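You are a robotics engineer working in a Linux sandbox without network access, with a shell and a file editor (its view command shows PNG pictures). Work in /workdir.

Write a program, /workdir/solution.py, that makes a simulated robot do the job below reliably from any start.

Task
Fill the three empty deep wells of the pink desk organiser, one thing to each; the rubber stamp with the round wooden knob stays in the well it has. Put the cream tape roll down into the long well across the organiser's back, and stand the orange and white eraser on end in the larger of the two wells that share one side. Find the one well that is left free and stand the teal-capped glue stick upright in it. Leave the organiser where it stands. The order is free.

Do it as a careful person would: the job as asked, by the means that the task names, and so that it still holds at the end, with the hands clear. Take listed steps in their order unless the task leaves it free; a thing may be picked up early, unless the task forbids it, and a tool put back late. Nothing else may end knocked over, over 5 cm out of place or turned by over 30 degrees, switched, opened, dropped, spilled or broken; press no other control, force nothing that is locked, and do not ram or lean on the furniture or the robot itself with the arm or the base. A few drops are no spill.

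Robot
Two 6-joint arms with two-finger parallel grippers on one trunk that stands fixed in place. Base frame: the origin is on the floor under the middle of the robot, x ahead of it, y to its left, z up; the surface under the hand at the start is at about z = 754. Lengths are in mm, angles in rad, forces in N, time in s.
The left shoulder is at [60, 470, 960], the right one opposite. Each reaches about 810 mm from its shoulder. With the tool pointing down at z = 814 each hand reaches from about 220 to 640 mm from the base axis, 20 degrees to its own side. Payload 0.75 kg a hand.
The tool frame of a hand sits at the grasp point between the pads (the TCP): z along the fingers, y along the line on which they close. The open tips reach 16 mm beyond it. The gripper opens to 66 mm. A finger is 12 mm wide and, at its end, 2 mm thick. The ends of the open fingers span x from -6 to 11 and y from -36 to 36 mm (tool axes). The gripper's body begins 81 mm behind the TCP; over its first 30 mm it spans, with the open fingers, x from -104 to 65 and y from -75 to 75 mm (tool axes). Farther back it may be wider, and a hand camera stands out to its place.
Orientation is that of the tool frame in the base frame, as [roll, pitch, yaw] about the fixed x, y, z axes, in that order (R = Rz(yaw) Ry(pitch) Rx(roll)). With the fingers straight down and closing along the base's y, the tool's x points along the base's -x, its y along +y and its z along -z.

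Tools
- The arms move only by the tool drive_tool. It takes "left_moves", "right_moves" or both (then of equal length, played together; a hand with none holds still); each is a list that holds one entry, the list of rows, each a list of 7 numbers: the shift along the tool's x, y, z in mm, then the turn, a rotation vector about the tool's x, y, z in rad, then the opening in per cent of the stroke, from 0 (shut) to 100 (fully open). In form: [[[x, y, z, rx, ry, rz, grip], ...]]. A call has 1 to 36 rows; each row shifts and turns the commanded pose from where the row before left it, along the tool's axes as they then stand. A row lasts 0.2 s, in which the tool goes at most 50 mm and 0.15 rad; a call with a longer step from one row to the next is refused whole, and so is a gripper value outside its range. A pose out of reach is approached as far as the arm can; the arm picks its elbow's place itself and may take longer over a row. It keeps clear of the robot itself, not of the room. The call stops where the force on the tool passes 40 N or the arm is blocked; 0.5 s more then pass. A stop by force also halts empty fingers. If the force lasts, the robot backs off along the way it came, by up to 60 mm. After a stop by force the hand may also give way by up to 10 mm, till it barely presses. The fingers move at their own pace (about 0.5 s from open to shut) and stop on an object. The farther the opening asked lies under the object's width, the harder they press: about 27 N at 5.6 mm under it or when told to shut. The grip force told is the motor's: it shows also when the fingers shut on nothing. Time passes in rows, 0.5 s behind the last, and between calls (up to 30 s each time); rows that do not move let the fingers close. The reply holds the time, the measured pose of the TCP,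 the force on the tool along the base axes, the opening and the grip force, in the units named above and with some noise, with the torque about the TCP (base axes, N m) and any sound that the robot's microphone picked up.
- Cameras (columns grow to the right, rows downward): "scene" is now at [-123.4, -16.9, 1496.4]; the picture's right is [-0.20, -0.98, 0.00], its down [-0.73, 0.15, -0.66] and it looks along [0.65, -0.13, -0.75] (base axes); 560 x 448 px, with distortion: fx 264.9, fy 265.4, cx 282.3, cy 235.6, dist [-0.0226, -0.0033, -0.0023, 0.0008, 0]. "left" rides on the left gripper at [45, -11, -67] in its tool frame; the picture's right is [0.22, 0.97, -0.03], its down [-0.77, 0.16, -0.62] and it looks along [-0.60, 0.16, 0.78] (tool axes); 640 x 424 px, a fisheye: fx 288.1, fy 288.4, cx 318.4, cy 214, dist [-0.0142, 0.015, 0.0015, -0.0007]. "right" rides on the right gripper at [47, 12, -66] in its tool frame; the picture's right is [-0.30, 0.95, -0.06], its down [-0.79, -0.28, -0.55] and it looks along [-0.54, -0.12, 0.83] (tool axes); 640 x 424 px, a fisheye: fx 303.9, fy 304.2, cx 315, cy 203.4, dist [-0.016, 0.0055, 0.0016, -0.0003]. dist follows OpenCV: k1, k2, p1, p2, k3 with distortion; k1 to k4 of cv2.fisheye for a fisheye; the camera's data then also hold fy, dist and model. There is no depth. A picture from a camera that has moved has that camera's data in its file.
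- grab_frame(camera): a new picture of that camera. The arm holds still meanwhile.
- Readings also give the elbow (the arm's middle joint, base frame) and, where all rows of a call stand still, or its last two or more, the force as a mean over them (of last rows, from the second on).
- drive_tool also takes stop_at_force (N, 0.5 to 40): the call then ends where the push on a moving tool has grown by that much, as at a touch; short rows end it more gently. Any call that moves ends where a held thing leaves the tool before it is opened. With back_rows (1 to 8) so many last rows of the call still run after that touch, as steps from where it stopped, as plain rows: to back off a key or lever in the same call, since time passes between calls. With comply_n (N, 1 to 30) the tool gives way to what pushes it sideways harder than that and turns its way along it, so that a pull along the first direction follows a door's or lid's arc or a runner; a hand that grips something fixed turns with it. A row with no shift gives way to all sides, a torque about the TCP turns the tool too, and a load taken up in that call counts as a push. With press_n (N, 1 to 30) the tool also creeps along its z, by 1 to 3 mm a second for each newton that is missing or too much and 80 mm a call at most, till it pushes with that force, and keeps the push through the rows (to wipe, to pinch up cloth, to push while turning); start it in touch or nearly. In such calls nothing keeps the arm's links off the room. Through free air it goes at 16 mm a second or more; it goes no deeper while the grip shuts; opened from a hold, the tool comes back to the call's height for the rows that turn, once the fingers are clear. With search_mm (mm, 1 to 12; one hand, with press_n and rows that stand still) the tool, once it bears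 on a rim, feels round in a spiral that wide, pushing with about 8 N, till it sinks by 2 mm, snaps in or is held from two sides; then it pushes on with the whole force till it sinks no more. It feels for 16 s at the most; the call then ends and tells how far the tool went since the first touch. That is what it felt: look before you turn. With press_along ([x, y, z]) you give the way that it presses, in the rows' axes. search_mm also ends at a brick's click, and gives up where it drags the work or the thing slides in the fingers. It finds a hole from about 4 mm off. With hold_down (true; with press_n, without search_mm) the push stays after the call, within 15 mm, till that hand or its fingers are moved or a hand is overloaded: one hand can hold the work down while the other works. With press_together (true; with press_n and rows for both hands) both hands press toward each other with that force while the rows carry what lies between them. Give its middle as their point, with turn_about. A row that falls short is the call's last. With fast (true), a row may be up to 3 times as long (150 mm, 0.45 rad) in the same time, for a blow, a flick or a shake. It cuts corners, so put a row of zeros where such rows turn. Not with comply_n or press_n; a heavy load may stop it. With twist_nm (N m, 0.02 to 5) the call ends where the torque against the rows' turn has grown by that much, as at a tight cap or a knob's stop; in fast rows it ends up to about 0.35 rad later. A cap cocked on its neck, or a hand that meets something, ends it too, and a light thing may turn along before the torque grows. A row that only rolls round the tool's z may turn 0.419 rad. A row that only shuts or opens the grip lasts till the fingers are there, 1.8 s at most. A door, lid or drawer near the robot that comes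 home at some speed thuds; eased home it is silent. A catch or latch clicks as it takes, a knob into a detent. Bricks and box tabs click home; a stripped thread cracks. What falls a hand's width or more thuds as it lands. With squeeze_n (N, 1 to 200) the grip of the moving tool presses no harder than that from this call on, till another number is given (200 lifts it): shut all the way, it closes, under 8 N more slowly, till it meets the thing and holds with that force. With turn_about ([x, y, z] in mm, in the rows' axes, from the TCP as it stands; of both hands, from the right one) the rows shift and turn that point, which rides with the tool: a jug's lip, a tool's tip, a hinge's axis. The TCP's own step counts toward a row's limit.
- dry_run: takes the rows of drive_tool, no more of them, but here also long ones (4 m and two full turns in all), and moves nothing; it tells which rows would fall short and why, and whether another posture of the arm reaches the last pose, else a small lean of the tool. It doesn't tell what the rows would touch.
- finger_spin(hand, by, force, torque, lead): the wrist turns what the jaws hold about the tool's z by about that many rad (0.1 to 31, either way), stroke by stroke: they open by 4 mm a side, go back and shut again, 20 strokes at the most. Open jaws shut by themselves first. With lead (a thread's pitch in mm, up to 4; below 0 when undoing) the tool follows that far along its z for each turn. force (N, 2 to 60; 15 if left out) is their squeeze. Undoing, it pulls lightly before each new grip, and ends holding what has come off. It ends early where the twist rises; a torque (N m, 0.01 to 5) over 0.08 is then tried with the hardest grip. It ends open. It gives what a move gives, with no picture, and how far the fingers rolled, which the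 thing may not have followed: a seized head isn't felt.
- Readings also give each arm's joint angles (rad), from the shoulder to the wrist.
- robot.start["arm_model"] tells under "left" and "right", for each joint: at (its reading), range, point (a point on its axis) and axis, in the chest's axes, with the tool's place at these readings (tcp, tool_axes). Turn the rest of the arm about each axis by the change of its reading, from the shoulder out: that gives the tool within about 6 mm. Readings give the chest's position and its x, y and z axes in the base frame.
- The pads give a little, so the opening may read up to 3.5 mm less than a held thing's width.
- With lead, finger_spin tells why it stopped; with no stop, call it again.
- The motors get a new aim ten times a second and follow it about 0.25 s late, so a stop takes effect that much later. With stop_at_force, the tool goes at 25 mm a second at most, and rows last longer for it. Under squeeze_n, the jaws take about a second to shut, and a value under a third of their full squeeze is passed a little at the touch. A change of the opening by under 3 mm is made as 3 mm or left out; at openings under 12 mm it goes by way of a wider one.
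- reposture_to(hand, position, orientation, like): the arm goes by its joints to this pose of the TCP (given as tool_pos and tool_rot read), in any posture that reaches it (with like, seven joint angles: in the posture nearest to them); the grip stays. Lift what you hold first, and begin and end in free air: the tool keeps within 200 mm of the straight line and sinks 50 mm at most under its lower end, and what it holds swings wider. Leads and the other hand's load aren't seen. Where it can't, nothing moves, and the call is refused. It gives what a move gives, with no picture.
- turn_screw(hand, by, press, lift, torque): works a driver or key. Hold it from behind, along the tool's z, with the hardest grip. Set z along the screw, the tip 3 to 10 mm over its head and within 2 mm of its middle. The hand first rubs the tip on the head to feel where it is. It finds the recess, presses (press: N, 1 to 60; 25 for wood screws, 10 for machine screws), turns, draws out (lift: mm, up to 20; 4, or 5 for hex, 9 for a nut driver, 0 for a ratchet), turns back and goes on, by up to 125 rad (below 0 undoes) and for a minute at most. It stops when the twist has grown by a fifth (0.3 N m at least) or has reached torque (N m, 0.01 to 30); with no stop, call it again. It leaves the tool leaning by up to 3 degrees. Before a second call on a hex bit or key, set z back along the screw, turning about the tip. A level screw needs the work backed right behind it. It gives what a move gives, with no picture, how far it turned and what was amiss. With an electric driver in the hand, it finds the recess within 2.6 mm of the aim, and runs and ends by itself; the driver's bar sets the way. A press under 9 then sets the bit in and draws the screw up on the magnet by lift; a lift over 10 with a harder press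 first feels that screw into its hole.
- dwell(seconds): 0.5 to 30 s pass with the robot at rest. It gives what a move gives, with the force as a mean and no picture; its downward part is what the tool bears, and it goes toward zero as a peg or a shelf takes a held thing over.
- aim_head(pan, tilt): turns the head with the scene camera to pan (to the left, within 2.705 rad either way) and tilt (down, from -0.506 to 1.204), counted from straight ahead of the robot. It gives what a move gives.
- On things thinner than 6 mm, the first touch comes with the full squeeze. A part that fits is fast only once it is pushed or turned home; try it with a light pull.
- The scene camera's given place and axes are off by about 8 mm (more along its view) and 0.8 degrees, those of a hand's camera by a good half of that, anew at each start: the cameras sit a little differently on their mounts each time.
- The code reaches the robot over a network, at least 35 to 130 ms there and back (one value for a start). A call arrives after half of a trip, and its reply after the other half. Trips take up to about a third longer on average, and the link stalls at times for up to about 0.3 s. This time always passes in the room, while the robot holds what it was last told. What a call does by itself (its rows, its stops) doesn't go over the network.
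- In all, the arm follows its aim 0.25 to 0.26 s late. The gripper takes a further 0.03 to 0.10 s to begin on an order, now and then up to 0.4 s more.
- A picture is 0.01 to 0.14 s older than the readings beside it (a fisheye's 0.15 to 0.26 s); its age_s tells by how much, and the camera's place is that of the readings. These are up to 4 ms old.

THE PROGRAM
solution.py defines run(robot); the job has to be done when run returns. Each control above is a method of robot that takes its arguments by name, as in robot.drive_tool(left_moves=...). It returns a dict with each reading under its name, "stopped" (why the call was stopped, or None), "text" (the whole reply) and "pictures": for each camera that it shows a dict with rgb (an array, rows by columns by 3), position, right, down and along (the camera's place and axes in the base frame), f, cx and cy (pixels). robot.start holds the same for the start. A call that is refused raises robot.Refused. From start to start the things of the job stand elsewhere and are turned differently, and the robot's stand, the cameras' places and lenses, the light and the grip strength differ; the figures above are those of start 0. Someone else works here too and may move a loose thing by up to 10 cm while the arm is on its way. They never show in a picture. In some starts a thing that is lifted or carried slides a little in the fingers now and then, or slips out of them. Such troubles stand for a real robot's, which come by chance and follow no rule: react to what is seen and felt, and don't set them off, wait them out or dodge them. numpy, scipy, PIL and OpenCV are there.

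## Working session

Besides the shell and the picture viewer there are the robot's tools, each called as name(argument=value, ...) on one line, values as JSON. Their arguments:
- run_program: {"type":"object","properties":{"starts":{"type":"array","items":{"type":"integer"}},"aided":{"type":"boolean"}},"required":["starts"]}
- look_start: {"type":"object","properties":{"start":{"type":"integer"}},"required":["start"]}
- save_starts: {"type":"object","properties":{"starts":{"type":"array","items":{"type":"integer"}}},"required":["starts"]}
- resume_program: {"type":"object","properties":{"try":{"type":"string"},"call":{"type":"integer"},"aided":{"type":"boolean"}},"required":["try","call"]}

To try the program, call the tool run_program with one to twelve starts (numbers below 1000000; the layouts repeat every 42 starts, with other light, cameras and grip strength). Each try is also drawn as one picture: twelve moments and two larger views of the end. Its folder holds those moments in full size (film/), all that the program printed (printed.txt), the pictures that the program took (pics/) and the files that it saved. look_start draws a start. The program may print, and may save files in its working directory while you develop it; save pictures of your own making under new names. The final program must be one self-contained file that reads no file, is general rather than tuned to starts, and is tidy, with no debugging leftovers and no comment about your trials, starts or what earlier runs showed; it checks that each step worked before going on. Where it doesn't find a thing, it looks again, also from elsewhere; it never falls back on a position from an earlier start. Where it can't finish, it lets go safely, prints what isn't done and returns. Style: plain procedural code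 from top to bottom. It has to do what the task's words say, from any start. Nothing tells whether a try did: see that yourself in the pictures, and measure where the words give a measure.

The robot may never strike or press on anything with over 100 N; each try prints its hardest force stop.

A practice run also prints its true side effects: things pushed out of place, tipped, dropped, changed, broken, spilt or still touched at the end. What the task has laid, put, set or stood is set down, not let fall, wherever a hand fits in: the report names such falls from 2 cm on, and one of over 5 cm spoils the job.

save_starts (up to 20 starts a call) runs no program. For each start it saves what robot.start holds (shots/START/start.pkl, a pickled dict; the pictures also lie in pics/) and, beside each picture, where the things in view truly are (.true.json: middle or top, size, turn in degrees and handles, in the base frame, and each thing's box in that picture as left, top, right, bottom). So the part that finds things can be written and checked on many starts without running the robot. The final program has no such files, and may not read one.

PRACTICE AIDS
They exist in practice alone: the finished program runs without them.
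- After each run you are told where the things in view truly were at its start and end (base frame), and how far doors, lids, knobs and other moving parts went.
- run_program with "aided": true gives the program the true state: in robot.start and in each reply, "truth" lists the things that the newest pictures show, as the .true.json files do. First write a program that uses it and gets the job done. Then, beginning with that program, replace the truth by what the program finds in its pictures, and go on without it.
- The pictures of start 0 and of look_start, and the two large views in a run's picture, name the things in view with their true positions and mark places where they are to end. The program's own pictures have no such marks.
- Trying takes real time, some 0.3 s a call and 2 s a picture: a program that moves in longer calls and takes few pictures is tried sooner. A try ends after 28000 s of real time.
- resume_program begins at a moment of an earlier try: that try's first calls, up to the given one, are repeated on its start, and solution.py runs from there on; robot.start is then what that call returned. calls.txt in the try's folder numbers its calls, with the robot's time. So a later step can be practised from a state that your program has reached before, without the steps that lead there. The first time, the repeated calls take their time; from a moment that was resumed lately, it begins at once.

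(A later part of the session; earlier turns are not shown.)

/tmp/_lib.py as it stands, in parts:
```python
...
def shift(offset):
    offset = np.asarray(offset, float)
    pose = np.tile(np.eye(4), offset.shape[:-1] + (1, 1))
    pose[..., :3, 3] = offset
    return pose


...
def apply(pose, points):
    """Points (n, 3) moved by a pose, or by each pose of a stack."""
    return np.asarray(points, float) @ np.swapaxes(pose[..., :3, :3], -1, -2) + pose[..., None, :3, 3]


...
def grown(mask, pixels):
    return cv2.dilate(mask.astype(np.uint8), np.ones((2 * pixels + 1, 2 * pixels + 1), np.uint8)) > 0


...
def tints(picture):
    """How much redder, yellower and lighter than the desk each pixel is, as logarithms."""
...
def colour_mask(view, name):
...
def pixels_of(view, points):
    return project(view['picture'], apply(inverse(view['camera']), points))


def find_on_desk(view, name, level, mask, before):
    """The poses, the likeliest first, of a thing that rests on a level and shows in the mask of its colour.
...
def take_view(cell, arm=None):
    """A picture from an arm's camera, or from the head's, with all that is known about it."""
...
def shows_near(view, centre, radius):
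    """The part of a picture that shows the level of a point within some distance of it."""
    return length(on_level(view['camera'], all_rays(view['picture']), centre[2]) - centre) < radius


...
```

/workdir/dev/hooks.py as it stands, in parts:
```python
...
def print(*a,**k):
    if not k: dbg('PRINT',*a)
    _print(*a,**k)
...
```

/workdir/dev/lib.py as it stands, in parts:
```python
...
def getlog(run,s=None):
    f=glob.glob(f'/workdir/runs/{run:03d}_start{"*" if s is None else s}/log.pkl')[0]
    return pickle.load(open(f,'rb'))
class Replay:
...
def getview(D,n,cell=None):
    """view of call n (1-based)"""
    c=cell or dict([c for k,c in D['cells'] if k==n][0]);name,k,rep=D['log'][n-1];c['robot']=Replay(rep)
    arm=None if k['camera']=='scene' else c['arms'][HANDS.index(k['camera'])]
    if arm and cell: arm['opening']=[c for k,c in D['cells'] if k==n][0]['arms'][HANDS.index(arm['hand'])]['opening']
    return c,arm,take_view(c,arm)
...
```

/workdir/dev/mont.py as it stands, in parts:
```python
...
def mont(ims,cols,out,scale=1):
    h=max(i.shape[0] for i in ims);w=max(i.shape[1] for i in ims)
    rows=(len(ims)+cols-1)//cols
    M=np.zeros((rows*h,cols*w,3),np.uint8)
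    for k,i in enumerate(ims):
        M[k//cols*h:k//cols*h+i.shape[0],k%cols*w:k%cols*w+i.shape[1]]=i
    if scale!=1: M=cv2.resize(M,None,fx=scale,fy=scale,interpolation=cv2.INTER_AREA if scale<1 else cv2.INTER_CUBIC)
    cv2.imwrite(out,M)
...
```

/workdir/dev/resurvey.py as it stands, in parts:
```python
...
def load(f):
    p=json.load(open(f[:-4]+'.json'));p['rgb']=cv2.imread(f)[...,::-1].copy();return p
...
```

```bash
cd /workdir && cat src/c_vision.py
```

```text
# ------------------------------------------------------------------ cameras

def given_camera_pose(picture):
    pose = shift(picture['position'])
    axes = np.array([picture['right'], picture['down'], picture['along']], float).T
    pose[:3, :3] = Rotation.from_matrix(axes).as_matrix()
    return pose


def radial_terms(k, a, b):
    """The scale and the two offsets of the plain lens model at (a, b)."""
    r2 = np.minimum(a * a + b * b, 4.0)
    return (1 + r2 * (k[0] + r2 * (k[1] + r2 * k[4])),
            2 * k[2] * a * b + k[3] * (r2 + 2 * a * a), k[2] * (r2 + 2 * b * b) + 2 * k[3] * a * b)


def project(picture, points):
    """Pixels of points given in the camera's frame."""
    k = picture['dist']
    x, y, z = np.moveaxis(points, -1, 0)
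    if picture['model'] == 'fisheye':
        radius = np.maximum(np.hypot(x, y), 1e-9)
        angle = np.arctan2(radius, z)
        scale = angle * np.polyval([*k[3::-1], 1], np.minimum(angle, 1.4) ** 2) / radius
        a, b = x * scale, y * scale
    else:
        a, b = x / np.maximum(z, 1), y / np.maximum(z, 1)
        scale, da, db = radial_terms(k, a, b)
        a, b = a * scale + da, b * scale + db
    return np.stack([picture['f'] * a + picture['cx'], picture['fy'] * b + picture['cy']], -1)


def rays(picture, pixels):
    """Unit directions, in the camera's frame, of pixels."""
    k = picture['dist']
    x = (pixels[..., 0] - picture['cx']) / picture['f']
    y = (pixels[..., 1] - picture['cy']) / picture['fy']
    if picture['model'] == 'fisheye':
        angle = radius = np.maximum(np.hypot(x, y), 1e-9)
        for _ in range(12):
            angle = (angle + radius / np.polyval([*k[3::-1], 1], np.minimum(angle, 1.4) ** 2)) / 2
        return np.stack([x / radius * np.sin(angle), y / radius * np.sin(angle), np.cos(angle)], -1)
    a, b = x, y
    for _ in range(12):
        scale, da, db = radial_terms(k, a, b)
        a, b = (x - da) / scale, (y - db) / scale
    return unit(np.stack([a, b, np.ones_like(a)], -1))


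def all_rays(picture):
    return rays(picture, np.dstack(np.indices(picture['rgb'].shape[:2], np.float32)[::-1]))


def on_level(camera, directions, height):
    """Where rays of a camera meet a level plane; rays that rise end far away."""
    directions = directions @ camera[:3, :3].T
    return camera[:3, 3] + directions * ((height - camera[2, 3]) / np.minimum(directions[..., 2:], -1e-3))


def sample(image, pixels, outside=np.nan):
    return map_coordinates(image, [pixels[..., 1], pixels[..., 0]], order=1, cval=outside, output=float)


def edge_normals(picture, pose, points, directions):
    """Pixels of points on a model's edges, and the edges' normals in the picture."""
    pixels = project(picture, apply(pose, points))
    along = unit(project(picture, apply(pose, points + directions)) - pixels)
    return pixels, along[:, ::-1] * [-1, 1]


def direction_kinds(normals):
    """Which of eight directions, over half a turn, each normal is nearest to."""
    return np.round(np.arctan2(normals[:, 1], normals[:, 0]) * 8 / np.pi).astype(int) % 8


def profiles(image, pixels, normals, steps):
    """The image across each edge point, averaged a little along the edge."""
    across = pixels[:, None] + normals[:, None] * steps[:, None]
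    along = (normals[:, ::-1] * [1, -1])[:, None]
    return np.mean([sample(image, across + along * k) for k in (-1.5, -0.5, 0.5, 1.5)], 0)


def hull_mask(picture, corners, grow=0):
    """The part of the picture that the convex hull of a few corners (camera frame) covers."""
    mask = np.zeros(picture['rgb'].shape[:2], np.uint8)
    between = np.linspace(corners[:, None], corners[None], 7).reshape(-1, 3)
    between = between[between[:, 2] > 0]
    if len(between) > 2:
        cv2.fillConvexPoly(mask, cv2.convexHull(project(picture, between).round().astype(np.int32)), 1)
    return grown(mask, grow)


def grown(mask, pixels):
    return cv2.dilate(mask.astype(np.uint8), np.ones((2 * pixels + 1, 2 * pixels + 1), np.uint8)) > 0


# ------------------------------------------------------------------ seeing the fingers

def finger_outline(opening):
    """Points on the open fingers' outline, its direction there and a way into the finger."""
    points, directions, inward = [], [], []
    for side in (-1, 1):
        corners = finger_corners(np.linspace(2, 34, 12), opening, side)
        for edge in (corners[0], corners[3]):
            points.append(edge)
            directions.append(np.tile(unit(edge[1] - edge[0]), (12, 1)))
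            inward.append(corners.mean(0) - edge)
        points.append(grid(np.linspace(0, 6.7, 5), [side * opening / 2], [TIP_Z]))
        directions.append(np.tile([1, 0, 0], (5, 1)))
        inward.append(np.tile([0, 3 * side, 0], (5, 1)))
    return np.vstack(points), np.vstack(directions), np.vstack(inward)


def fit_mount(picture, mount, opening):
    """The camera's pose in the tool frame, from the fingers' outline, and how many points agree."""
    points, directions, inward = finger_outline(opening)
    grey = gaussian_filter(picture['rgb'].mean(2), 0.7)

    def outward(pose):
        pixels, normals = edge_normals(picture, inverse(pose), points, directions)
        away = pixels - project(picture, apply(inverse(pose), points + inward))
        return pixels, normals * np.sign((away * normals).sum(1))[:, None]

    normals = outward(mount)[1]
    offsets = grid(np.arange(-12, 13), np.arange(-12, 13), np.arange(-18, 19, 2))
    tried = project(picture, apply(inverse(mount), points) - offsets[:, None])
    level = gaussian_filter(np.log(grey + 25), 1.0)
    contrast = np.nan_to_num(sample(level, tried + 2.5 * normals) - sample(level, tried - 2.5 * normals))
    error = np.r_[offsets[np.clip(contrast, -0.5, 0.5).mean(1).argmax()], 0, 0, 0]
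    spread = np.array([3, 3, 5, 0.005, 0.005, 0.005])
    for reach in (5, 2.5):
        pixels, normals = outward(mount @ from_vector(error))
        steps = np.arange(-reach - 1, reach + 1.01, 0.125)
        profile = profiles(grey, pixels, normals, steps)
        rise = np.nan_to_num(profile[:, 16:] - profile[:, :-16])
        found, clear = pixels + normals * steps[8:-8][rise.argmax(1), None], rise.max(1) > 12

        def misfit(vector):
            moved = project(picture, apply(inverse(mount @ from_vector(vector)), points))
            return np.r_[((moved - found) * normals).sum(1)[clear] / 0.3, vector / spread]

        result = least_squares(misfit, error, loss='cauchy', f_scale=2.5, x_scale=spread)
        error = result.x
    return mount @ from_vector(error), int((np.abs(result.fun[:-6]) < 2).sum())


def finger_mask(picture, mount, opening):
    """The part of a hand camera's picture that its own fingers cover."""
    mask = np.zeros(picture['rgb'].shape[:2], bool)
    for side, depths in itertools.product((-1, 1), ([0, 25], [25, 49], [49, 62], [62, 85])):
        corners = finger_corners(depths, opening, side).reshape(-1, 3)
        mask |= hull_mask(picture, apply(inverse(mount), corners), 3)
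    return mask


# ------------------------------------------------------------------ seeing the organiser

def rim_image(picture):
    """An image in which the rims stand out from both the desk and the wells."""
    rgb = picture['rgb'].astype(np.float32)
    return rgb[..., 0] - 0.55 * rgb[..., 1]


def search_rims(picture, pose, span=60):
    """A rough pose of the organiser (camera frame), slid and turned onto the bright lines."""
    image = rim_image(picture)
    smooth = gaussian_filter(picture['rgb'].astype(np.float32), (1.5, 1.5, 0))
    reddish = smooth[..., 0] > 1.15 * smooth[..., 1] + 4
    if not reddish.any():
        return pose
    xx, xy, yy = [gaussian_filter(image, 1.8, order=order) / (0.04 * np.median(image[reddish]))
                  for order in ((0, 2), (1, 1), (2, 0))]
    lines = []
    for angle in np.arange(8) * np.pi / 8:
        c, s = np.cos(angle), np.sin(angle)
        ridge = (np.clip(-(c * c * xx + 2 * c * s * xy + s * s * yy), 0, 1) * reddish).astype(np.float32)
        lines.append(np.pad(cv2.blur(cv2.dilate(ridge, np.ones((3, 3))), (3, 3)), 2 * span))
    best, middle = -1.0, apply(pose, [[0, 0, RIM_HEIGHT]])[0]
    for angle, farther in grid(np.radians(np.arange(-12, 13, 2)), np.linspace(-0.07, 0.07, 5)):
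        tried = shift(farther * middle) @ pose @ turn('z', angle)
        pixels, normals = edge_normals(picture, tried, RIM[::2], RIM_DIRECTION[::2])
        votes = np.zeros((2 * span + 1, 2 * span + 1), np.float32)
        for (u, v), kind in zip(pixels.round().astype(int), direction_kinds(normals)):
            if -span <= u < image.shape[1] + span and -span <= v < image.shape[0] + span:
                votes += lines[kind][v + span:v + 3 * span + 1, u + span:u + 3 * span + 1]
        if votes.max() > best:
            best, chosen = votes.max(), tried
            target = pixels + np.unravel_index(votes.argmax(), votes.shape)[::-1] - span

    def misfit(vector):
        moved = project(picture, apply(from_vector(vector) @ chosen, RIM[::2]))
        return np.r_[(moved - target).ravel() / 10, vector[:3] / 8]

    return from_vector(least_squares(misfit, np.zeros(6), x_scale=[1, 1, 1, 0.01, 0.01, 0.01]).x) @ chosen


def fit_rims(picture, pose, hidden):
    """The organiser's exact pose in the camera frame, or None if its rims aren't where they should be."""
    image = gaussian_filter(rim_image(picture), 0.7)
    for reach in (7, 3, 3):
        pixels, normals = edge_normals(picture, pose, RIM, RIM_DIRECTION)
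        in_view = sample(hidden.astype(float), pixels, 1.0) == 0
        stride = np.clip(0.7 * picture['f'] / length(apply(pose, RIM)), 0.8, 2.5)[:, None]
        steps = np.arange(-reach - 4, reach + 4.01, 0.25)
        profile = profiles(image, pixels, normals * stride, steps)
        middle, before, after = profile[:, 16:-16], profile[:, :-32], profile[:, 32:]
        height = np.nan_to_num(middle - np.maximum(before, after) / 2 - (before + after) / 4, nan=-1)
        peak = np.nan_to_num(middle - (profile[:, 6:-26] + profile[:, 26:-6]) / 2, nan=-1)
        near = np.abs(np.arange(height.shape[1]) - height.argmax(1)[:, None]) <= 6
        found = pixels + normals * stride * steps[16:-16][np.where(near, peak, -9).argmax(1), None]
        clear = in_view & (height.max(1) > 4)
        if clear.sum() < 40:
            return None

        def misfit(vector):
            moved = project(picture, apply(pose @ about([0, 0, RIM_HEIGHT], from_vector(vector)), RIM))
            return ((moved - found) * normals / stride).sum(1)[clear]

        result = least_squares(misfit, np.zeros(6), loss='cauchy', f_scale=reach / 6,
                               x_scale=[1, 1, 1, 0.01, 0.01, 0.01])
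        pose = pose @ about([0, 0, RIM_HEIGHT], from_vector(result.x))
    agreeing = (np.abs(result.fun) < 0.8).sum()
    return pose if agreeing >= max(50, 0.65 * in_view.sum()) else None


# ------------------------------------------------------------------ seeing the loose things

def tints(picture):
    """How much redder, yellower and lighter than the desk each pixel is, as logarithms."""
    rgb = cv2.GaussianBlur(picture['rgb'].astype(np.float32), (0, 0), 1.0) + 4
    darkest = rgb.min(2)
    logs = np.log(rgb / np.median(rgb[darkest >= np.percentile(darkest, 75)], 0))
    red, yellow, light = logs[..., 0] - logs[..., 1], logs[..., 1] - logs[..., 2], logs[..., 1]
    grey = ((np.abs(red) < 0.08) & (np.abs(yellow) < 0.11) & (light > -0.6)).astype(np.float32)
    return red, yellow - cv2.blur(yellow * grey, (121, 121)) / (cv2.blur(grey, (121, 121)) + 0.02), light


def colour_mask(view, name):
    red, yellow, light = view['tints']
    if name == 'organiser':
        return (red > 0.17) & (yellow < 0.08 + 0.4 * red) & (light > -2.2)
    if name == 'glue stick':
        return (red < -0.3) & (yellow > -0.3) & (light > -1.8)
    if name == 'tape roll':
        return (yellow > 0.06 + 0.5 * np.maximum(red - 0.05, 0)) & (red > -0.04) & (red < 0.22) & (light > -1.0)
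    reddish, orange = (red > 0.22) & (light > -2.0), yellow - 0.36 * np.minimum(red, 0.7)
    pink = reddish & view['organiser']
    if pink.any():
        pink &= orange < np.median(orange[pink]) + 0.09
    return reddish & ~pink


def blobs(mask, least):
    """The connected parts of a mask that have at least so many pixels, the largest first."""
    mask = cv2.morphologyEx(mask.astype(np.uint8), cv2.MORPH_CLOSE, np.ones((3, 3), np.uint8))
    count, labels, stats, _ = cv2.connectedComponentsWithStats(mask)
    order = sorted(range(1, count), key=lambda label: -stats[label, cv2.CC_STAT_AREA])
    return [labels == label for label in order[:8] if stats[label, cv2.CC_STAT_AREA] >= least]


def outline_rays(view, blob):
    """Rays through a blob's outline, moved onto the sharpest change of colour next to it."""
    contour = max(cv2.findContours(blob.astype(np.uint8), cv2.RETR_EXTERNAL, cv2.CHAIN_APPROX_NONE)[0], key=len)
    filled = cv2.drawContours(np.zeros(blob.shape, np.float32), [contour], 0, 1.0, -1)
    pixels = contour[::1 + len(contour) // 160, 0]
    pixels = pixels[~view['hidden'][pixels[:, 1], pixels[:, 0]]].astype(float)
    slopes = np.gradient(cv2.GaussianBlur(filled, (0, 0), 2.5))[::-1]
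    normals = -unit(np.stack([sample(slope, pixels, 0) for slope in slopes], -1))
    steps = np.arange(-3, 3.51, 0.25)
    rgb = cv2.GaussianBlur(view['picture']['rgb'].astype(np.float32), (0, 0), 0.6)
    profile = np.stack([profiles(rgb[..., c], pixels, normals, steps) for c in range(3)], -1)
    change = profile[:, 6:] - profile[:, :-6]
    change = length(change - 0.6 * change.mean(2, keepdims=True))
    whole = np.isfinite(change).all(1)
    return rays(view['picture'], (pixels + normals * steps[3:-3][np.nan_to_num(change).argmax(1), None])[whole])


def hull_order(points):
    """The numbers of those points (camera frame) that make up their outline."""
    flat = points / (points @ unit(points.mean(0)))[:, None]
    return cv2.convexHull(flat[:, :2].astype(np.float32) * 1000, returnPoints=False)[:, 0]


def hull_misfit(outline, points):
    """The angle by which each ray passes outside the convex hull of points (camera frame)."""
    hull = points[hull_order(points)]
    normals = unit(np.cross(hull, np.roll(hull, 1, 0)))
    return (outline @ (normals * -np.sign(normals @ points.mean(0))[:, None]).T).max(1)


def outline_misfit(name, outline, pose):
    """The angle from each ray to the nearest border of the thing's colour, at a pose in the camera frame."""
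    eye = -pose[:3, 3] @ pose[:3, :3]
    misfits = np.array([np.ones(len(outline))] + [hull_misfit(outline, apply(pose, points))
                                                  for points, faces in COLOURED[name]
                                                  if (eye - points[0]) @ faces >= 0])
    return misfits[np.abs(misfits).argmin(0), np.arange(len(outline))]


def fit_outline(view, name, outline, pose_at, spread):
    """Fits the numbers of pose_at, which gives the thing's pose in the camera frame, to its outline.

    Each number is expected near 0, within its spread. Gives the pose and a cost that is near 0 for
    a perfect fit and 1 or more for none.
    """
    spread, scale = np.asarray(spread, float), view['picture']['f']

    def misfit(numbers, soft):
        off = outline_misfit(name, outline, pose_at(numbers)) * scale
        return np.r_[np.sign(off) * soft * np.sqrt(np.log1p((off / soft) ** 2)), 1.5 * numbers / spread]

    numbers = np.zeros(len(spread))
    for soft in (5.0, 0.7):
        numbers = least_squares(misfit, numbers, args=(soft,), x_scale=spread, max_nfev=20, ftol=1e-3).x
    pose = pose_at(numbers)
    off = outline_misfit(name, outline, pose) * scale
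    return pose, np.mean(off ** 2 / (off ** 2 + 1.5))


def hull_area(pixels):
    return cv2.contourArea(cv2.convexHull(pixels.astype(np.float32)))


def white_end_contrast(view, pose):
    """How much lighter the lying eraser's white end is than the shadow round it, if it has this pose."""
    flat = np.abs(pose[2, :3]) < 0.5
    border = np.vstack([grid([-1, 1], [-1, 1], np.linspace(0.45, 0.9, 5)), grid([-0.4, 0.4], [-0.4, 0.4], [1])])
    top = np.where(flat, border * (HALF['eraser'] - 2.5), pose[2, :3] * HALF['eraser'])
    foot = np.where(flat, border * (HALF['eraser'] + 1.5), -pose[2, :3] * HALF['eraser'])
    light = np.where(view['hidden'], np.nan, view['tints'][2])
    contrast = sample(light, pixels_of(view, apply(pose, top))) - sample(light, pixels_of(view, apply(pose, foot)))
    return np.clip(np.nan_to_num(contrast, nan=0.1), -0.4, 0.4).mean()


def label_contrast(view, pose):
    """How patchy the picture is where the glue stick's printed body would be, if it has this pose."""
    points = apply(pose, rings([(8, z) for z in np.linspace(-46, 0, 24)], 6)).reshape(24, 6, 3)
    light = sample(np.where(view['robot'], np.nan, view['tints'][2]), pixels_of(view, points))
    return np.nan_to_num(np.minimum(np.abs(light[3:-3] - (light[:-6] + light[6:]) / 2), 0.2), nan=0.03).mean()


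def pixels_of(view, points):
    return project(view['picture'], apply(inverse(view['camera']), points))


def find_on_desk(view, name, level, mask, before):
    """The poses, the likeliest first, of a thing that rests on a level and shows in the mask of its colour.

    It is taken to rest on the same face as in the pose before, unless another fits clearly better.
    """
    to_camera = inverse(view['camera'])
    middle_before = apply(resting(name, before, level), COLOURED_POINTS[name])[:, 2].mean()
    found = []
    for blob in blobs(mask, 12):
        pixels, outline = np.argwhere(blob)[:, ::-1], outline_rays(view, blob)
        if len(outline) < 10:
            continue
        whole = not (blob & view['hidden']).any()
        direction, area = rays(view['picture'], pixels.mean(0)), hull_area(pixels) + len(outline) / 2
        for rank, rest in enumerate(RESTS[name]):
            looks_round = rank == 0 and name in ('glue stick', 'tape roll')
            guesses = resting(name, turn('z', np.arange(1 if looks_round else 24) * np.pi / 12) @ rest, level)
            middles = apply(guesses, COLOURED_POINTS[name]).mean(1)
            guesses = shift(on_level(view['camera'], direction, middles[0, 2]) - middles) @ guesses
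            rough = [np.abs(outline_misfit(name, outline, to_camera @ guess)).mean() for guess in guesses]
            on_end = name == 'eraser' and rank >= 2
            for guess in guesses[:12:2] if on_end else guesses[np.argmin(rough) % 12::12]:
                if not 0.25 < area / hull_area(pixels_of(view, apply(guess, COLOURED_POINTS[name]))) < 1.8:
                    continue
                pose, cost = fit_outline(view, name, outline, lambda n: to_camera @ slid(guess, n),
                                         [20, 20, 0.001 if looks_round else 1])
                pose = view['camera'] @ pose
                filled = area / hull_area(pixels_of(view, apply(pose, COLOURED_POINTS[name])))
                cost += max(0, (0.75 if whole else 0.45) - filled)
                if name == 'eraser' and not on_end:
                    cost += 0.1 - min(white_end_contrast(view, pose), 0.15)
                if name == 'glue stick' and not looks_round:
                    cost += 5 * max(0.06 - label_contrast(view, pose), 0)
                tipped = abs(middles[0, 2] - middle_before) > 3
                if cost < (0.45 if tipped else 0.6):
                    found.append((cost + tipped * (0.06 + 100 / area), pose))
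    return [pose for _, pose in sorted(found, key=lambda entry: entry[0])]


def edge_points(name, pose):
    """Points on the thing's visible edges at a pose in the camera frame, and the steps between them."""
    eye, points, directions = -pose[:3, 3] @ pose[:3, :3], [], []
    for corners, faces in COLOURED[name] + PLAIN[name]:
        if (eye - corners[0]) @ faces >= 0:
            hull = corners[hull_order(apply(pose, corners))]
            for first, last in zip(hull, np.roll(hull, 1, 0)):
                count = int(length(last - first) / 3) + 1
                points.append(np.linspace(first, last, 2 * count + 1)[1::2])
                directions.append(np.tile((last - first) / count, (count, 1)))
    points, directions = np.vstack(points), np.vstack(directions)
    visible = depth_inside(name, points + 8 * unit(eye - points)) < 0.9
    return points[visible], directions[visible]


def slopes_across(image, blur):
    """The steepness of an image with several channels in each of eight directions."""
    du, dv = [gaussian_filter(image, (blur, blur, 0), order=order) for order in ((0, 1, 0), (1, 0, 0))]
    return np.array([length(du * np.cos(angle) + dv * np.sin(angle)) for angle in np.arange(8) * np.pi / 8], np.float32)


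def edge_images(view, name):
    """How clear an edge each pixel is, from 0 to 1, by direction. Borders of the thing's colour count most."""
    slopes = slopes_across(np.log(view['picture']['rgb'].astype(np.float32) + 30), 1.3)
    slopes = np.maximum(slopes - 0.7 * gaussian_filter(slopes, (0, 4, 4)), 0) / (2.5 * np.median(slopes))
    coloured = cv2.medianBlur(colour_mask(view, name).astype(np.uint8), 5)[..., None].astype(np.float32)
    return slopes ** 2 / (slopes ** 2 + 1) * np.minimum(0.5 + 4 * slopes_across(coloured, 2.5), 1)


def edge_clarity(view, name, edges, pose):
    """How clear the picture's edge is in each small patch that an edge of the thing crosses."""
    points, directions = edge_points(name, pose)
    points = np.vstack(np.linspace(points - directions / 2, points + directions / 2, 8))
    pixels, normals = edge_normals(view['picture'], pose, points, np.tile(directions, (8, 1)))
    used = sample(view['robot'].astype(float), pixels, 1.0) == 0
    u, v = pixels[used].round().astype(int).T
    patches = np.unique(u // 5 * 1000 + v // 5, return_inverse=True)[1]
    clarity = np.zeros(patches.max(initial=0) + 1)
    np.maximum.at(clarity, patches, edges[direction_kinds(normals[used]), v, u])
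    return clarity


def track(view, name, pose_at, spread):
    """Finds the numbers of pose_at, near 0 within their spread, that put the thing's edges on the picture's.

    pose_at gives poses in the camera frame. Also gives how clear the edges are there, patch by patch.
    """
    picture, edges = view['picture'], edge_images(view, name)
    chance, best = np.random.default_rng(0), np.zeros((1, len(spread)))
    for count, scale, reach in ((7000, 1, 11), (3000, 0.2, 7), (2000, 0.1, 3), (1000, 0.05, 1), (600, 0.03, 1)):
        points, directions = edge_points(name, pose_at(best[0]))
        pixels, normals = edge_normals(picture, pose_at(best[0]), points, directions)
        used = np.flatnonzero(sample(view['robot'].astype(float), pixels, 1.0) == 0)[::1 + reach // 6]
        if len(used) < 8:
            break
        weights = length(project(picture, apply(pose_at(best[0]), points + directions)) - pixels)[used]
        images = np.array([cv2.blur(cv2.dilate(image, np.ones((reach, reach))), (reach, reach)) for image in edges])
        images[:, view['robot']] = images[:, [0, -1]] = images[..., [0, -1]] = 0.3
        first, second, third = best[chance.integers(len(best), size=(3, count))]
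        noise = chance.normal(0, spread, first.shape) * scale * chance.random((count, 1)) ** 0.5
        tried = np.vstack([best, first + noise + (second - third) * chance.random((count, 1)) ** 3])
        pixels = project(picture, apply(pose_at(tried), points[used]).astype(np.float32))
        u, v = np.clip(pixels, 0, np.array(edges.shape[:0:-1]) - 1).round().astype(int).T
        scores = np.average(images[direction_kinds(normals[used])[:, None], v, u], 0, weights)
        best = tried[np.argsort(0.02 * length(tried / spread) - scores)[:count // 60]]
    return best[0], edge_clarity(view, name, edges, pose_at(best[0]))
```

```bash
cd /workdir/dev && ls ../runs/029_start3027/pics | tr '\n' ' '; cat mont.py vis.py; cat > /tmp/a.py <<'E'
import sys;sys.path.insert(0,'/workdir/dev')
from lib import *
D=getlog(30,3024)
c,arm,v=getview(D,53)
im=v['picture']['rgb'].copy()
m=colour_mask(v,'tape roll')
im2=im.copy();im2[m]=[0,255,0]
p=pixels_of(v,np.array([[179,-52.9,760.5]]))[0];cv2.circle(im2,(int(p[0]),int(p[1])),25,(255,0,0),1)
cv2.imwrite('/tmp/a.png',np.hstack([im,im2])[...,::-1])
E
python /tmp/a.py
```

```text
000_left.json 000_left.png 000_right.json 000_right.png 000_scene.json 000_scene.png 005_scene.json 005_scene.png 007_left.json 007_left.png 012_left.json 012_left.png 014_left.json 014_left.png 019_left.json 019_left.png 021_left.json 021_left.png 024_left.json 024_left.png 027_left.json 027_left.png 029_left.json 029_left.png 032_left.json 032_left.png 034_left.json 034_left.png 038_left.json 038_left.png 045_left.json 045_left.png 048_left.json 048_left.png 052_left.json 052_left.png 058_left.json 058_left.png 072_left.json 072_left.png 075_left.json 075_left.png 080_left.json 080_left.png 082_left.json 082_left.png 085_scene.json 085_scene.png 087_left.json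 087_left.png 091_right.json 091_right.png 095_right.json 095_right.png 098_right.json 098_right.png 100_right.json 100_right.png 104_right.json 104_right.png 106_right.json 106_right.png 108_right.json 108_right.png 111_right.json 111_right.png 116_right.json 116_right.png 119_right.json 119_right.png 122_right.json 122_right.png 127_right.json 127_right.png 139_left.json 139_left.png 142_left.json 142_left.png 147_left.json 147_left.png 150_left.json 150_left.png 155_left.json 155_left.png 158_left.json 158_left.png 167_left.json 167_left.png import cv2,numpy as np,sys
def mont(ims,cols,out,scale=1):
    h=max(i.shape[0] for i in ims);w=max(i.shape[1] for i in ims)
    rows=(len(ims)+cols-1)//cols
    M=np.zeros((rows*h,cols*w,3),np.uint8)
    for k,i in enumerate(ims):
        M[k//cols*h:k//cols*h+i.shape[0],k%cols*w:k%cols*w+i.shape[1]]=i
    if scale!=1: M=cv2.resize(M,None,fx=scale,fy=scale,interpolation=cv2.INTER_AREA if scale<1 else cv2.INTER_CUBIC)
    cv2.imwrite(out,M)
if __name__=='__main__':
    out=sys.argv[1];cols=int(sys.argv[2]);sc=float(sys.argv[3])
    mont([cv2.imread(f) for f in sys.argv[4:]],cols,out,sc)
from base import *
from scipy.ndimage import map_coordinates, gaussian_filter
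from scipy.optimize import least_squares
def cam_frame(p):
    U,_,V=np.linalg.svd(np.array([p['right'],p['down'],p['along']],float).T)
    return frame(U@V,p['position'])
def project(p,X):
    X=np.asarray(X,float);k=p['dist']
    if p['model']=='fisheye':
        r=np.maximum(np.hypot(X[...,0],X[...,1]),1e-9);t=np.arctan2(r,X[...,2]);t2=t*t
        s=t*(1+t2*(k[0]+t2*(k[1]+t2*(k[2]+t2*k[3]))))/r
        x,y=X[...,0]*s,X[...,1]*s
    else:
        a,b=X[...,0]/X[...,2],X[...,1]/X[...,2];r2=a*a+b*b
        s=1+r2*(k[0]+r2*(k[1]+r2*k[4]))
        x=a*s+2*k[2]*a*b+k[3]*(r2+2*a*a);y=b*s+k[2]*(r2+2*b*b)+2*k[3]*a*b
    return np.stack([p['f']*x+p['cx'],p['fy']*y+p['cy']],-1)
def rays(p,uv):
    uv=np.asarray(uv,float);k=p['dist']
    x=(uv[...,0]-p['cx'])/p['f'];y=(uv[...,1]-p['cy'])/p['fy']
    if p['model']=='fisheye':
        d=np.maximum(np.hypot(x,y),1e-9);t=d
        for _ in range(12):
            t2=t*t;t=0.5*t+0.5*d/(1+t2*(k[0]+t2*(k[1]+t2*(k[2]+t2*k[3]))))
        return np.stack([x/d*np.sin(t),y/d*np.sin(t),np.cos(t)],-1)
    a,b=x,y
    for _ in range(12):
        r2=a*a+b*b;s=1+r2*(k[0]+r2*(k[1]+r2*k[4]))
        a,b=(x-2*k[2]*a*b-k[3]*(r2+2*a*a))/s,(y-k[2]*(r2+2*b*b)-2*k[3]*a*b)/s
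    v=np.stack([a,b,np.ones_like(a)],-1);return v/np.linalg.norm(v,axis=-1,keepdims=True)
def twist(v): return frame(Rot.from_rotvec(v[3:6]).as_matrix(),v[:3])
def untwist(T): return np.r_[T[:3,3],Rot.from_matrix(T[:3,:3]).as_rotvec()]
def draw(p,sets,scale=2,crop=None,gain=1.0):
    im=cv2.resize(np.clip(p['rgb'][...,::-1]*float(gain),0,255).astype(np.uint8),None,fx=scale,fy=scale,interpolation=cv2.INTER_CUBIC)
    for uv,col in sets:
        for u,v in np.asarray(uv).reshape(-1,2):
            if abs(u)<5000 and abs(v)<5000: cv2.circle(im,(int(round((u+.5)*scale-.5)),int(round((v+.5)*scale-.5))),1 if scale>1 else 0,col,-1)
    if crop: im=im[crop[1]*scale:crop[3]*scale,crop[0]*scale:crop[2]*scale]
    return im
def load(run):
    import glob
    return pickle.load(open(glob.glob(f'/workdir/runs/{run:03d}_*/log.pkl')[0],'rb'))
```

View /tmp/a.png

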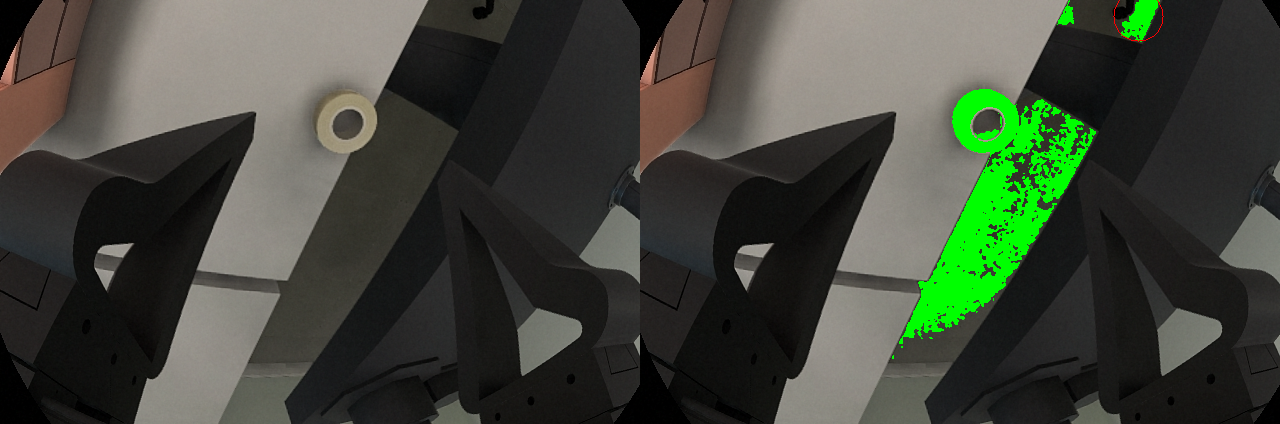

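```bash
cd /workdir/dev && cat > /tmp/a.py <<'E'
import sys;sys.path.insert(0,'/workdir/dev')
from lib import *
import json
ims=[]
for n in ['075_left','080_left','082_left','085_scene','087_left','091_right']:
    p=json.load(open(f'/workdir/runs/029_start3027/pics/{n}.json'));p['rgb']=cv2.imread(f'/workdir/runs/029_start3027/pics/{n}.png')[...,::-1]
    v={'picture':p,'tints':tints(p)}
    m=colour_mask(v,'tape roll');im=p['rgb'].copy();e=m&grown(~m,1);im[e]=[0,255,0];ims.append(im[...,::-1])
mont(ims,3,'/tmp/a.png',0.8)
E
python /tmp/a.py
```

```text
(no output)
```

View /tmp/a.png

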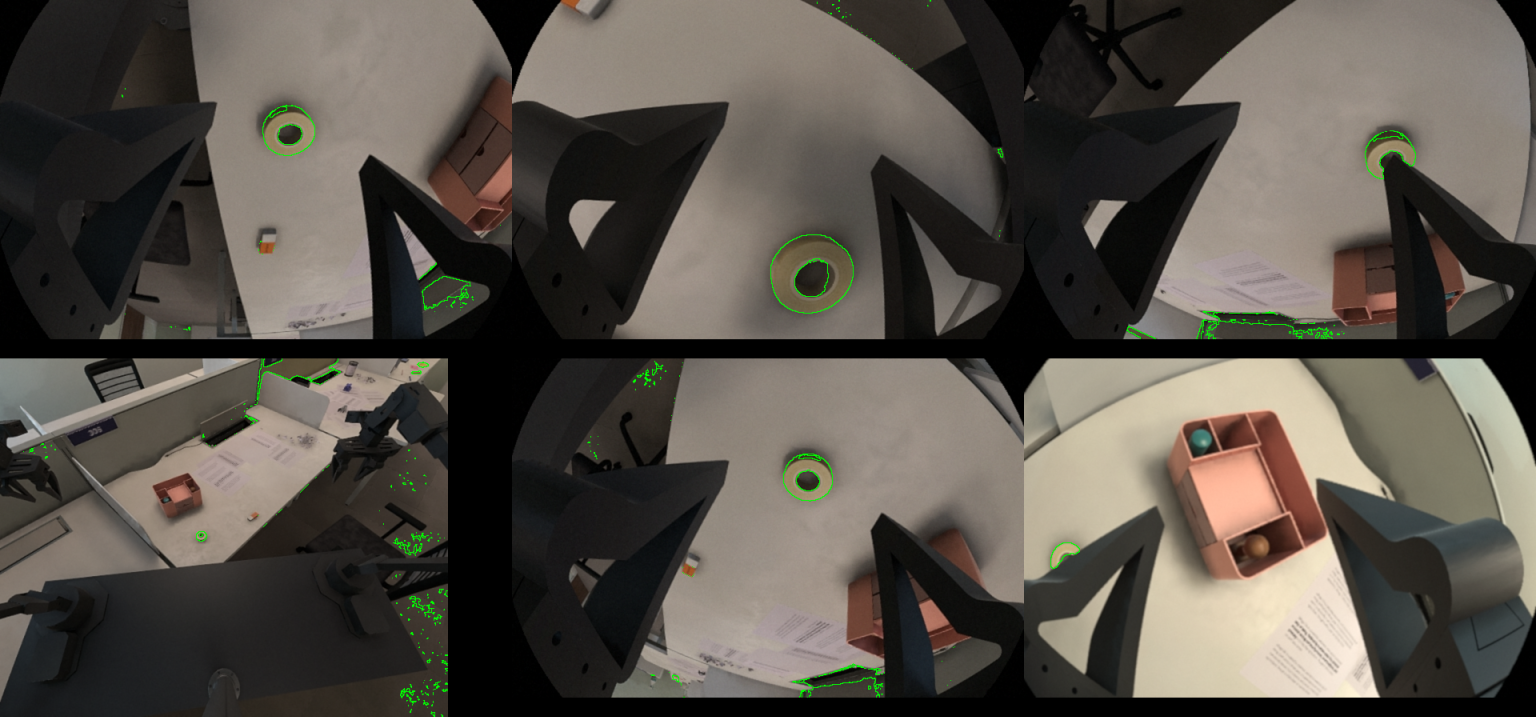

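```bash
cd /workdir/dev && cat seen.py; nproc; ls ../runs/*/log.pkl | sed 's/.*runs\///; s/_.*//' | uniq -c | awk '{printf "%s:%s ",$2,$1}'; cat > /tmp/a.py <<'E'
import sys;sys.path.insert(0,'/workdir/dev')
from lib import *
import json
D=getlog(30,3027)
for n in ['075_left','082_left','085_scene','087_left']:
    p=json.load(open(f'/workdir/runs/029_start3027/pics/{n}.json'));p['rgb']=cv2.imread(f'/workdir/runs/029_start3027/pics/{n}.png')[...,::-1]
    c=dict(D['cell']);c['things']={'tape roll':shift([350,-40,749])};src=n[4:];c['robot']=Replay({'pictures':{src:p}})
    v=take_view(c,None if src=='scene' else c['arms'][0])
    around=shows_near(v, apply(c['organiser'], [[0, -120, 40]])[0], 480)
    print(n,[(P[:3,3].round(),pixels_of(v,P[None,:3,3]).round()) for P in find_on_desk(v,'tape roll',c['desk'],colour_mask(v,'tape roll')&around,c['things']['tape roll'])])
E
python /tmp/a.py
```

```text
from lib import *
"""seen.py g|t|e run:start n ... : zoom on detection"""
name=[k for k in NAMES if k[0]==sys.argv[1]][0];ims=[]
for a in sys.argv[2:]:
    if ':' in a: r,s=a.split(':');D=getlog(int(r),s);continue
    n=int(a);c,arm,v=getview(D,n);p=v['picture'];B=c['things'].get(name)
    ok=note_things(c,v,[name]);P=inverse(v['camera'])@c['things'][name];print(n,ok,to_vector(c['things'][name]).round(1))
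    u,w=project(p,P[:3,3]).astype(int);R=int(55*300/length(P[:3,3]));k=280/(2*R)
    M=np.array([[k,0,-k*(u-R)],[0,k,-k*(w-R)]]);g=min(2,150/np.percentile(p['rgb'],80))
    im=cv2.warpAffine(np.clip(p['rgb'][...,::-1]*g,0,255).astype(np.uint8),M,(280,280));m=cv2.warpAffine(np.dstack([v['hidden'],colour_mask(v,name),colour_mask(v,name)]).astype(np.uint8)*160,M,(280,280),flags=0)
    for I in (im,m):
        for x,y in project(p,apply(P,edge_points(name,P)[0])): cv2.circle(I,(int(k*(x-u+R)),int(k*(y-w+R))),1,(0,255,0),-1)
    cv2.putText(im,s+' '+a,(5,20),0,.6,(0,255,255),2);ims+=[im,m]
mont(ims,6 if len(ims)>4 else 4,'/tmp/m.png',.8)
2
005:1 006:1 007:1 008:3 009:4 010:2 011:4 012:6 013:6 014:10 015:12 016:10 017:12 018:12 019:5 020:12 021:1 023:3 024:12 025:12 026:12 027:2 030:4 075_left [(array([335., -47., 752.]), array([[360., 163.]]))]
082_left [(array([1046.,  -84.,  752.]), array([[309., 390.]])), (array([364.,  45., 752.]), array([[458., 195.]]))]
085_scene [(array([371.,  48., 752.]), array([[254., 223.]])), (array([374.,  51., 769.]), array([[252., 220.]])), (array([374.,  51., 769.]), array([[252., 220.]]))]
087_left [(array([1041.,  -61.,  752.]), array([[426., 384.]])), (array([365.,  44., 752.]), array([[370., 148.]]))]
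```

```bash
cd /workdir/dev && cat > /tmp/a.py <<'E'
import sys,glob,cv2;sys.path.insert(0,'/workdir/dev')
from mont import mont
def sheet(d,sel,out):
    ims=[]
    for f in sel(sorted(glob.glob(f'/workdir/runs/{d}/pics/*.png'))):
        im=cv2.imread(f);cv2.putText(im,f.split('/')[-1][:-4],(10,40),0,1.3,(0,255,255),3);ims.append(im)
    mont(ims,6,out,0.4)
sheet('029_start3026',lambda f:f[-36:],'/tmp/a.png')
sheet('029_start3021',lambda f:f[42:66],'/tmp/b.png')
E
python /tmp/a.py; cat slips.py | head -30
```

```text
from lib import *
for f in sorted(sum([glob.glob(f'/workdir/runs/{int(r):03d}_*/log.pkl') for r in sys.argv[1:]],[])):
    D=pickle.load(open(f,'rb'));prev={};O=inverse(D['cell']['organiser'])
    for n,h,Q,q,rep in cmds(D):
        if rep[h+'_grasp_force']<5: t0=rep['time_s'];n0=n
        if rep[h+'_grip_width']<3 and prev.get(h,9)>3 : 
            print(f[14:-8],n,'calls since grip',n-n0-1,'rows',len(Q),(rep['stopped'] or '')[8:17],'w',prev[h],'tool at',apply(O,[rep[h+'_tool_pos']])[0].round(),[(t['name'][0],apply(O,[t['centre']])[0].round()) for t in rep.get('truth') or [] if t['name'] in NAMES and gap_to([ORGANISER_BOX],apply(O,[t['centre']]))>-5])
        prev[h]=rep[h+'_grip_width']
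```

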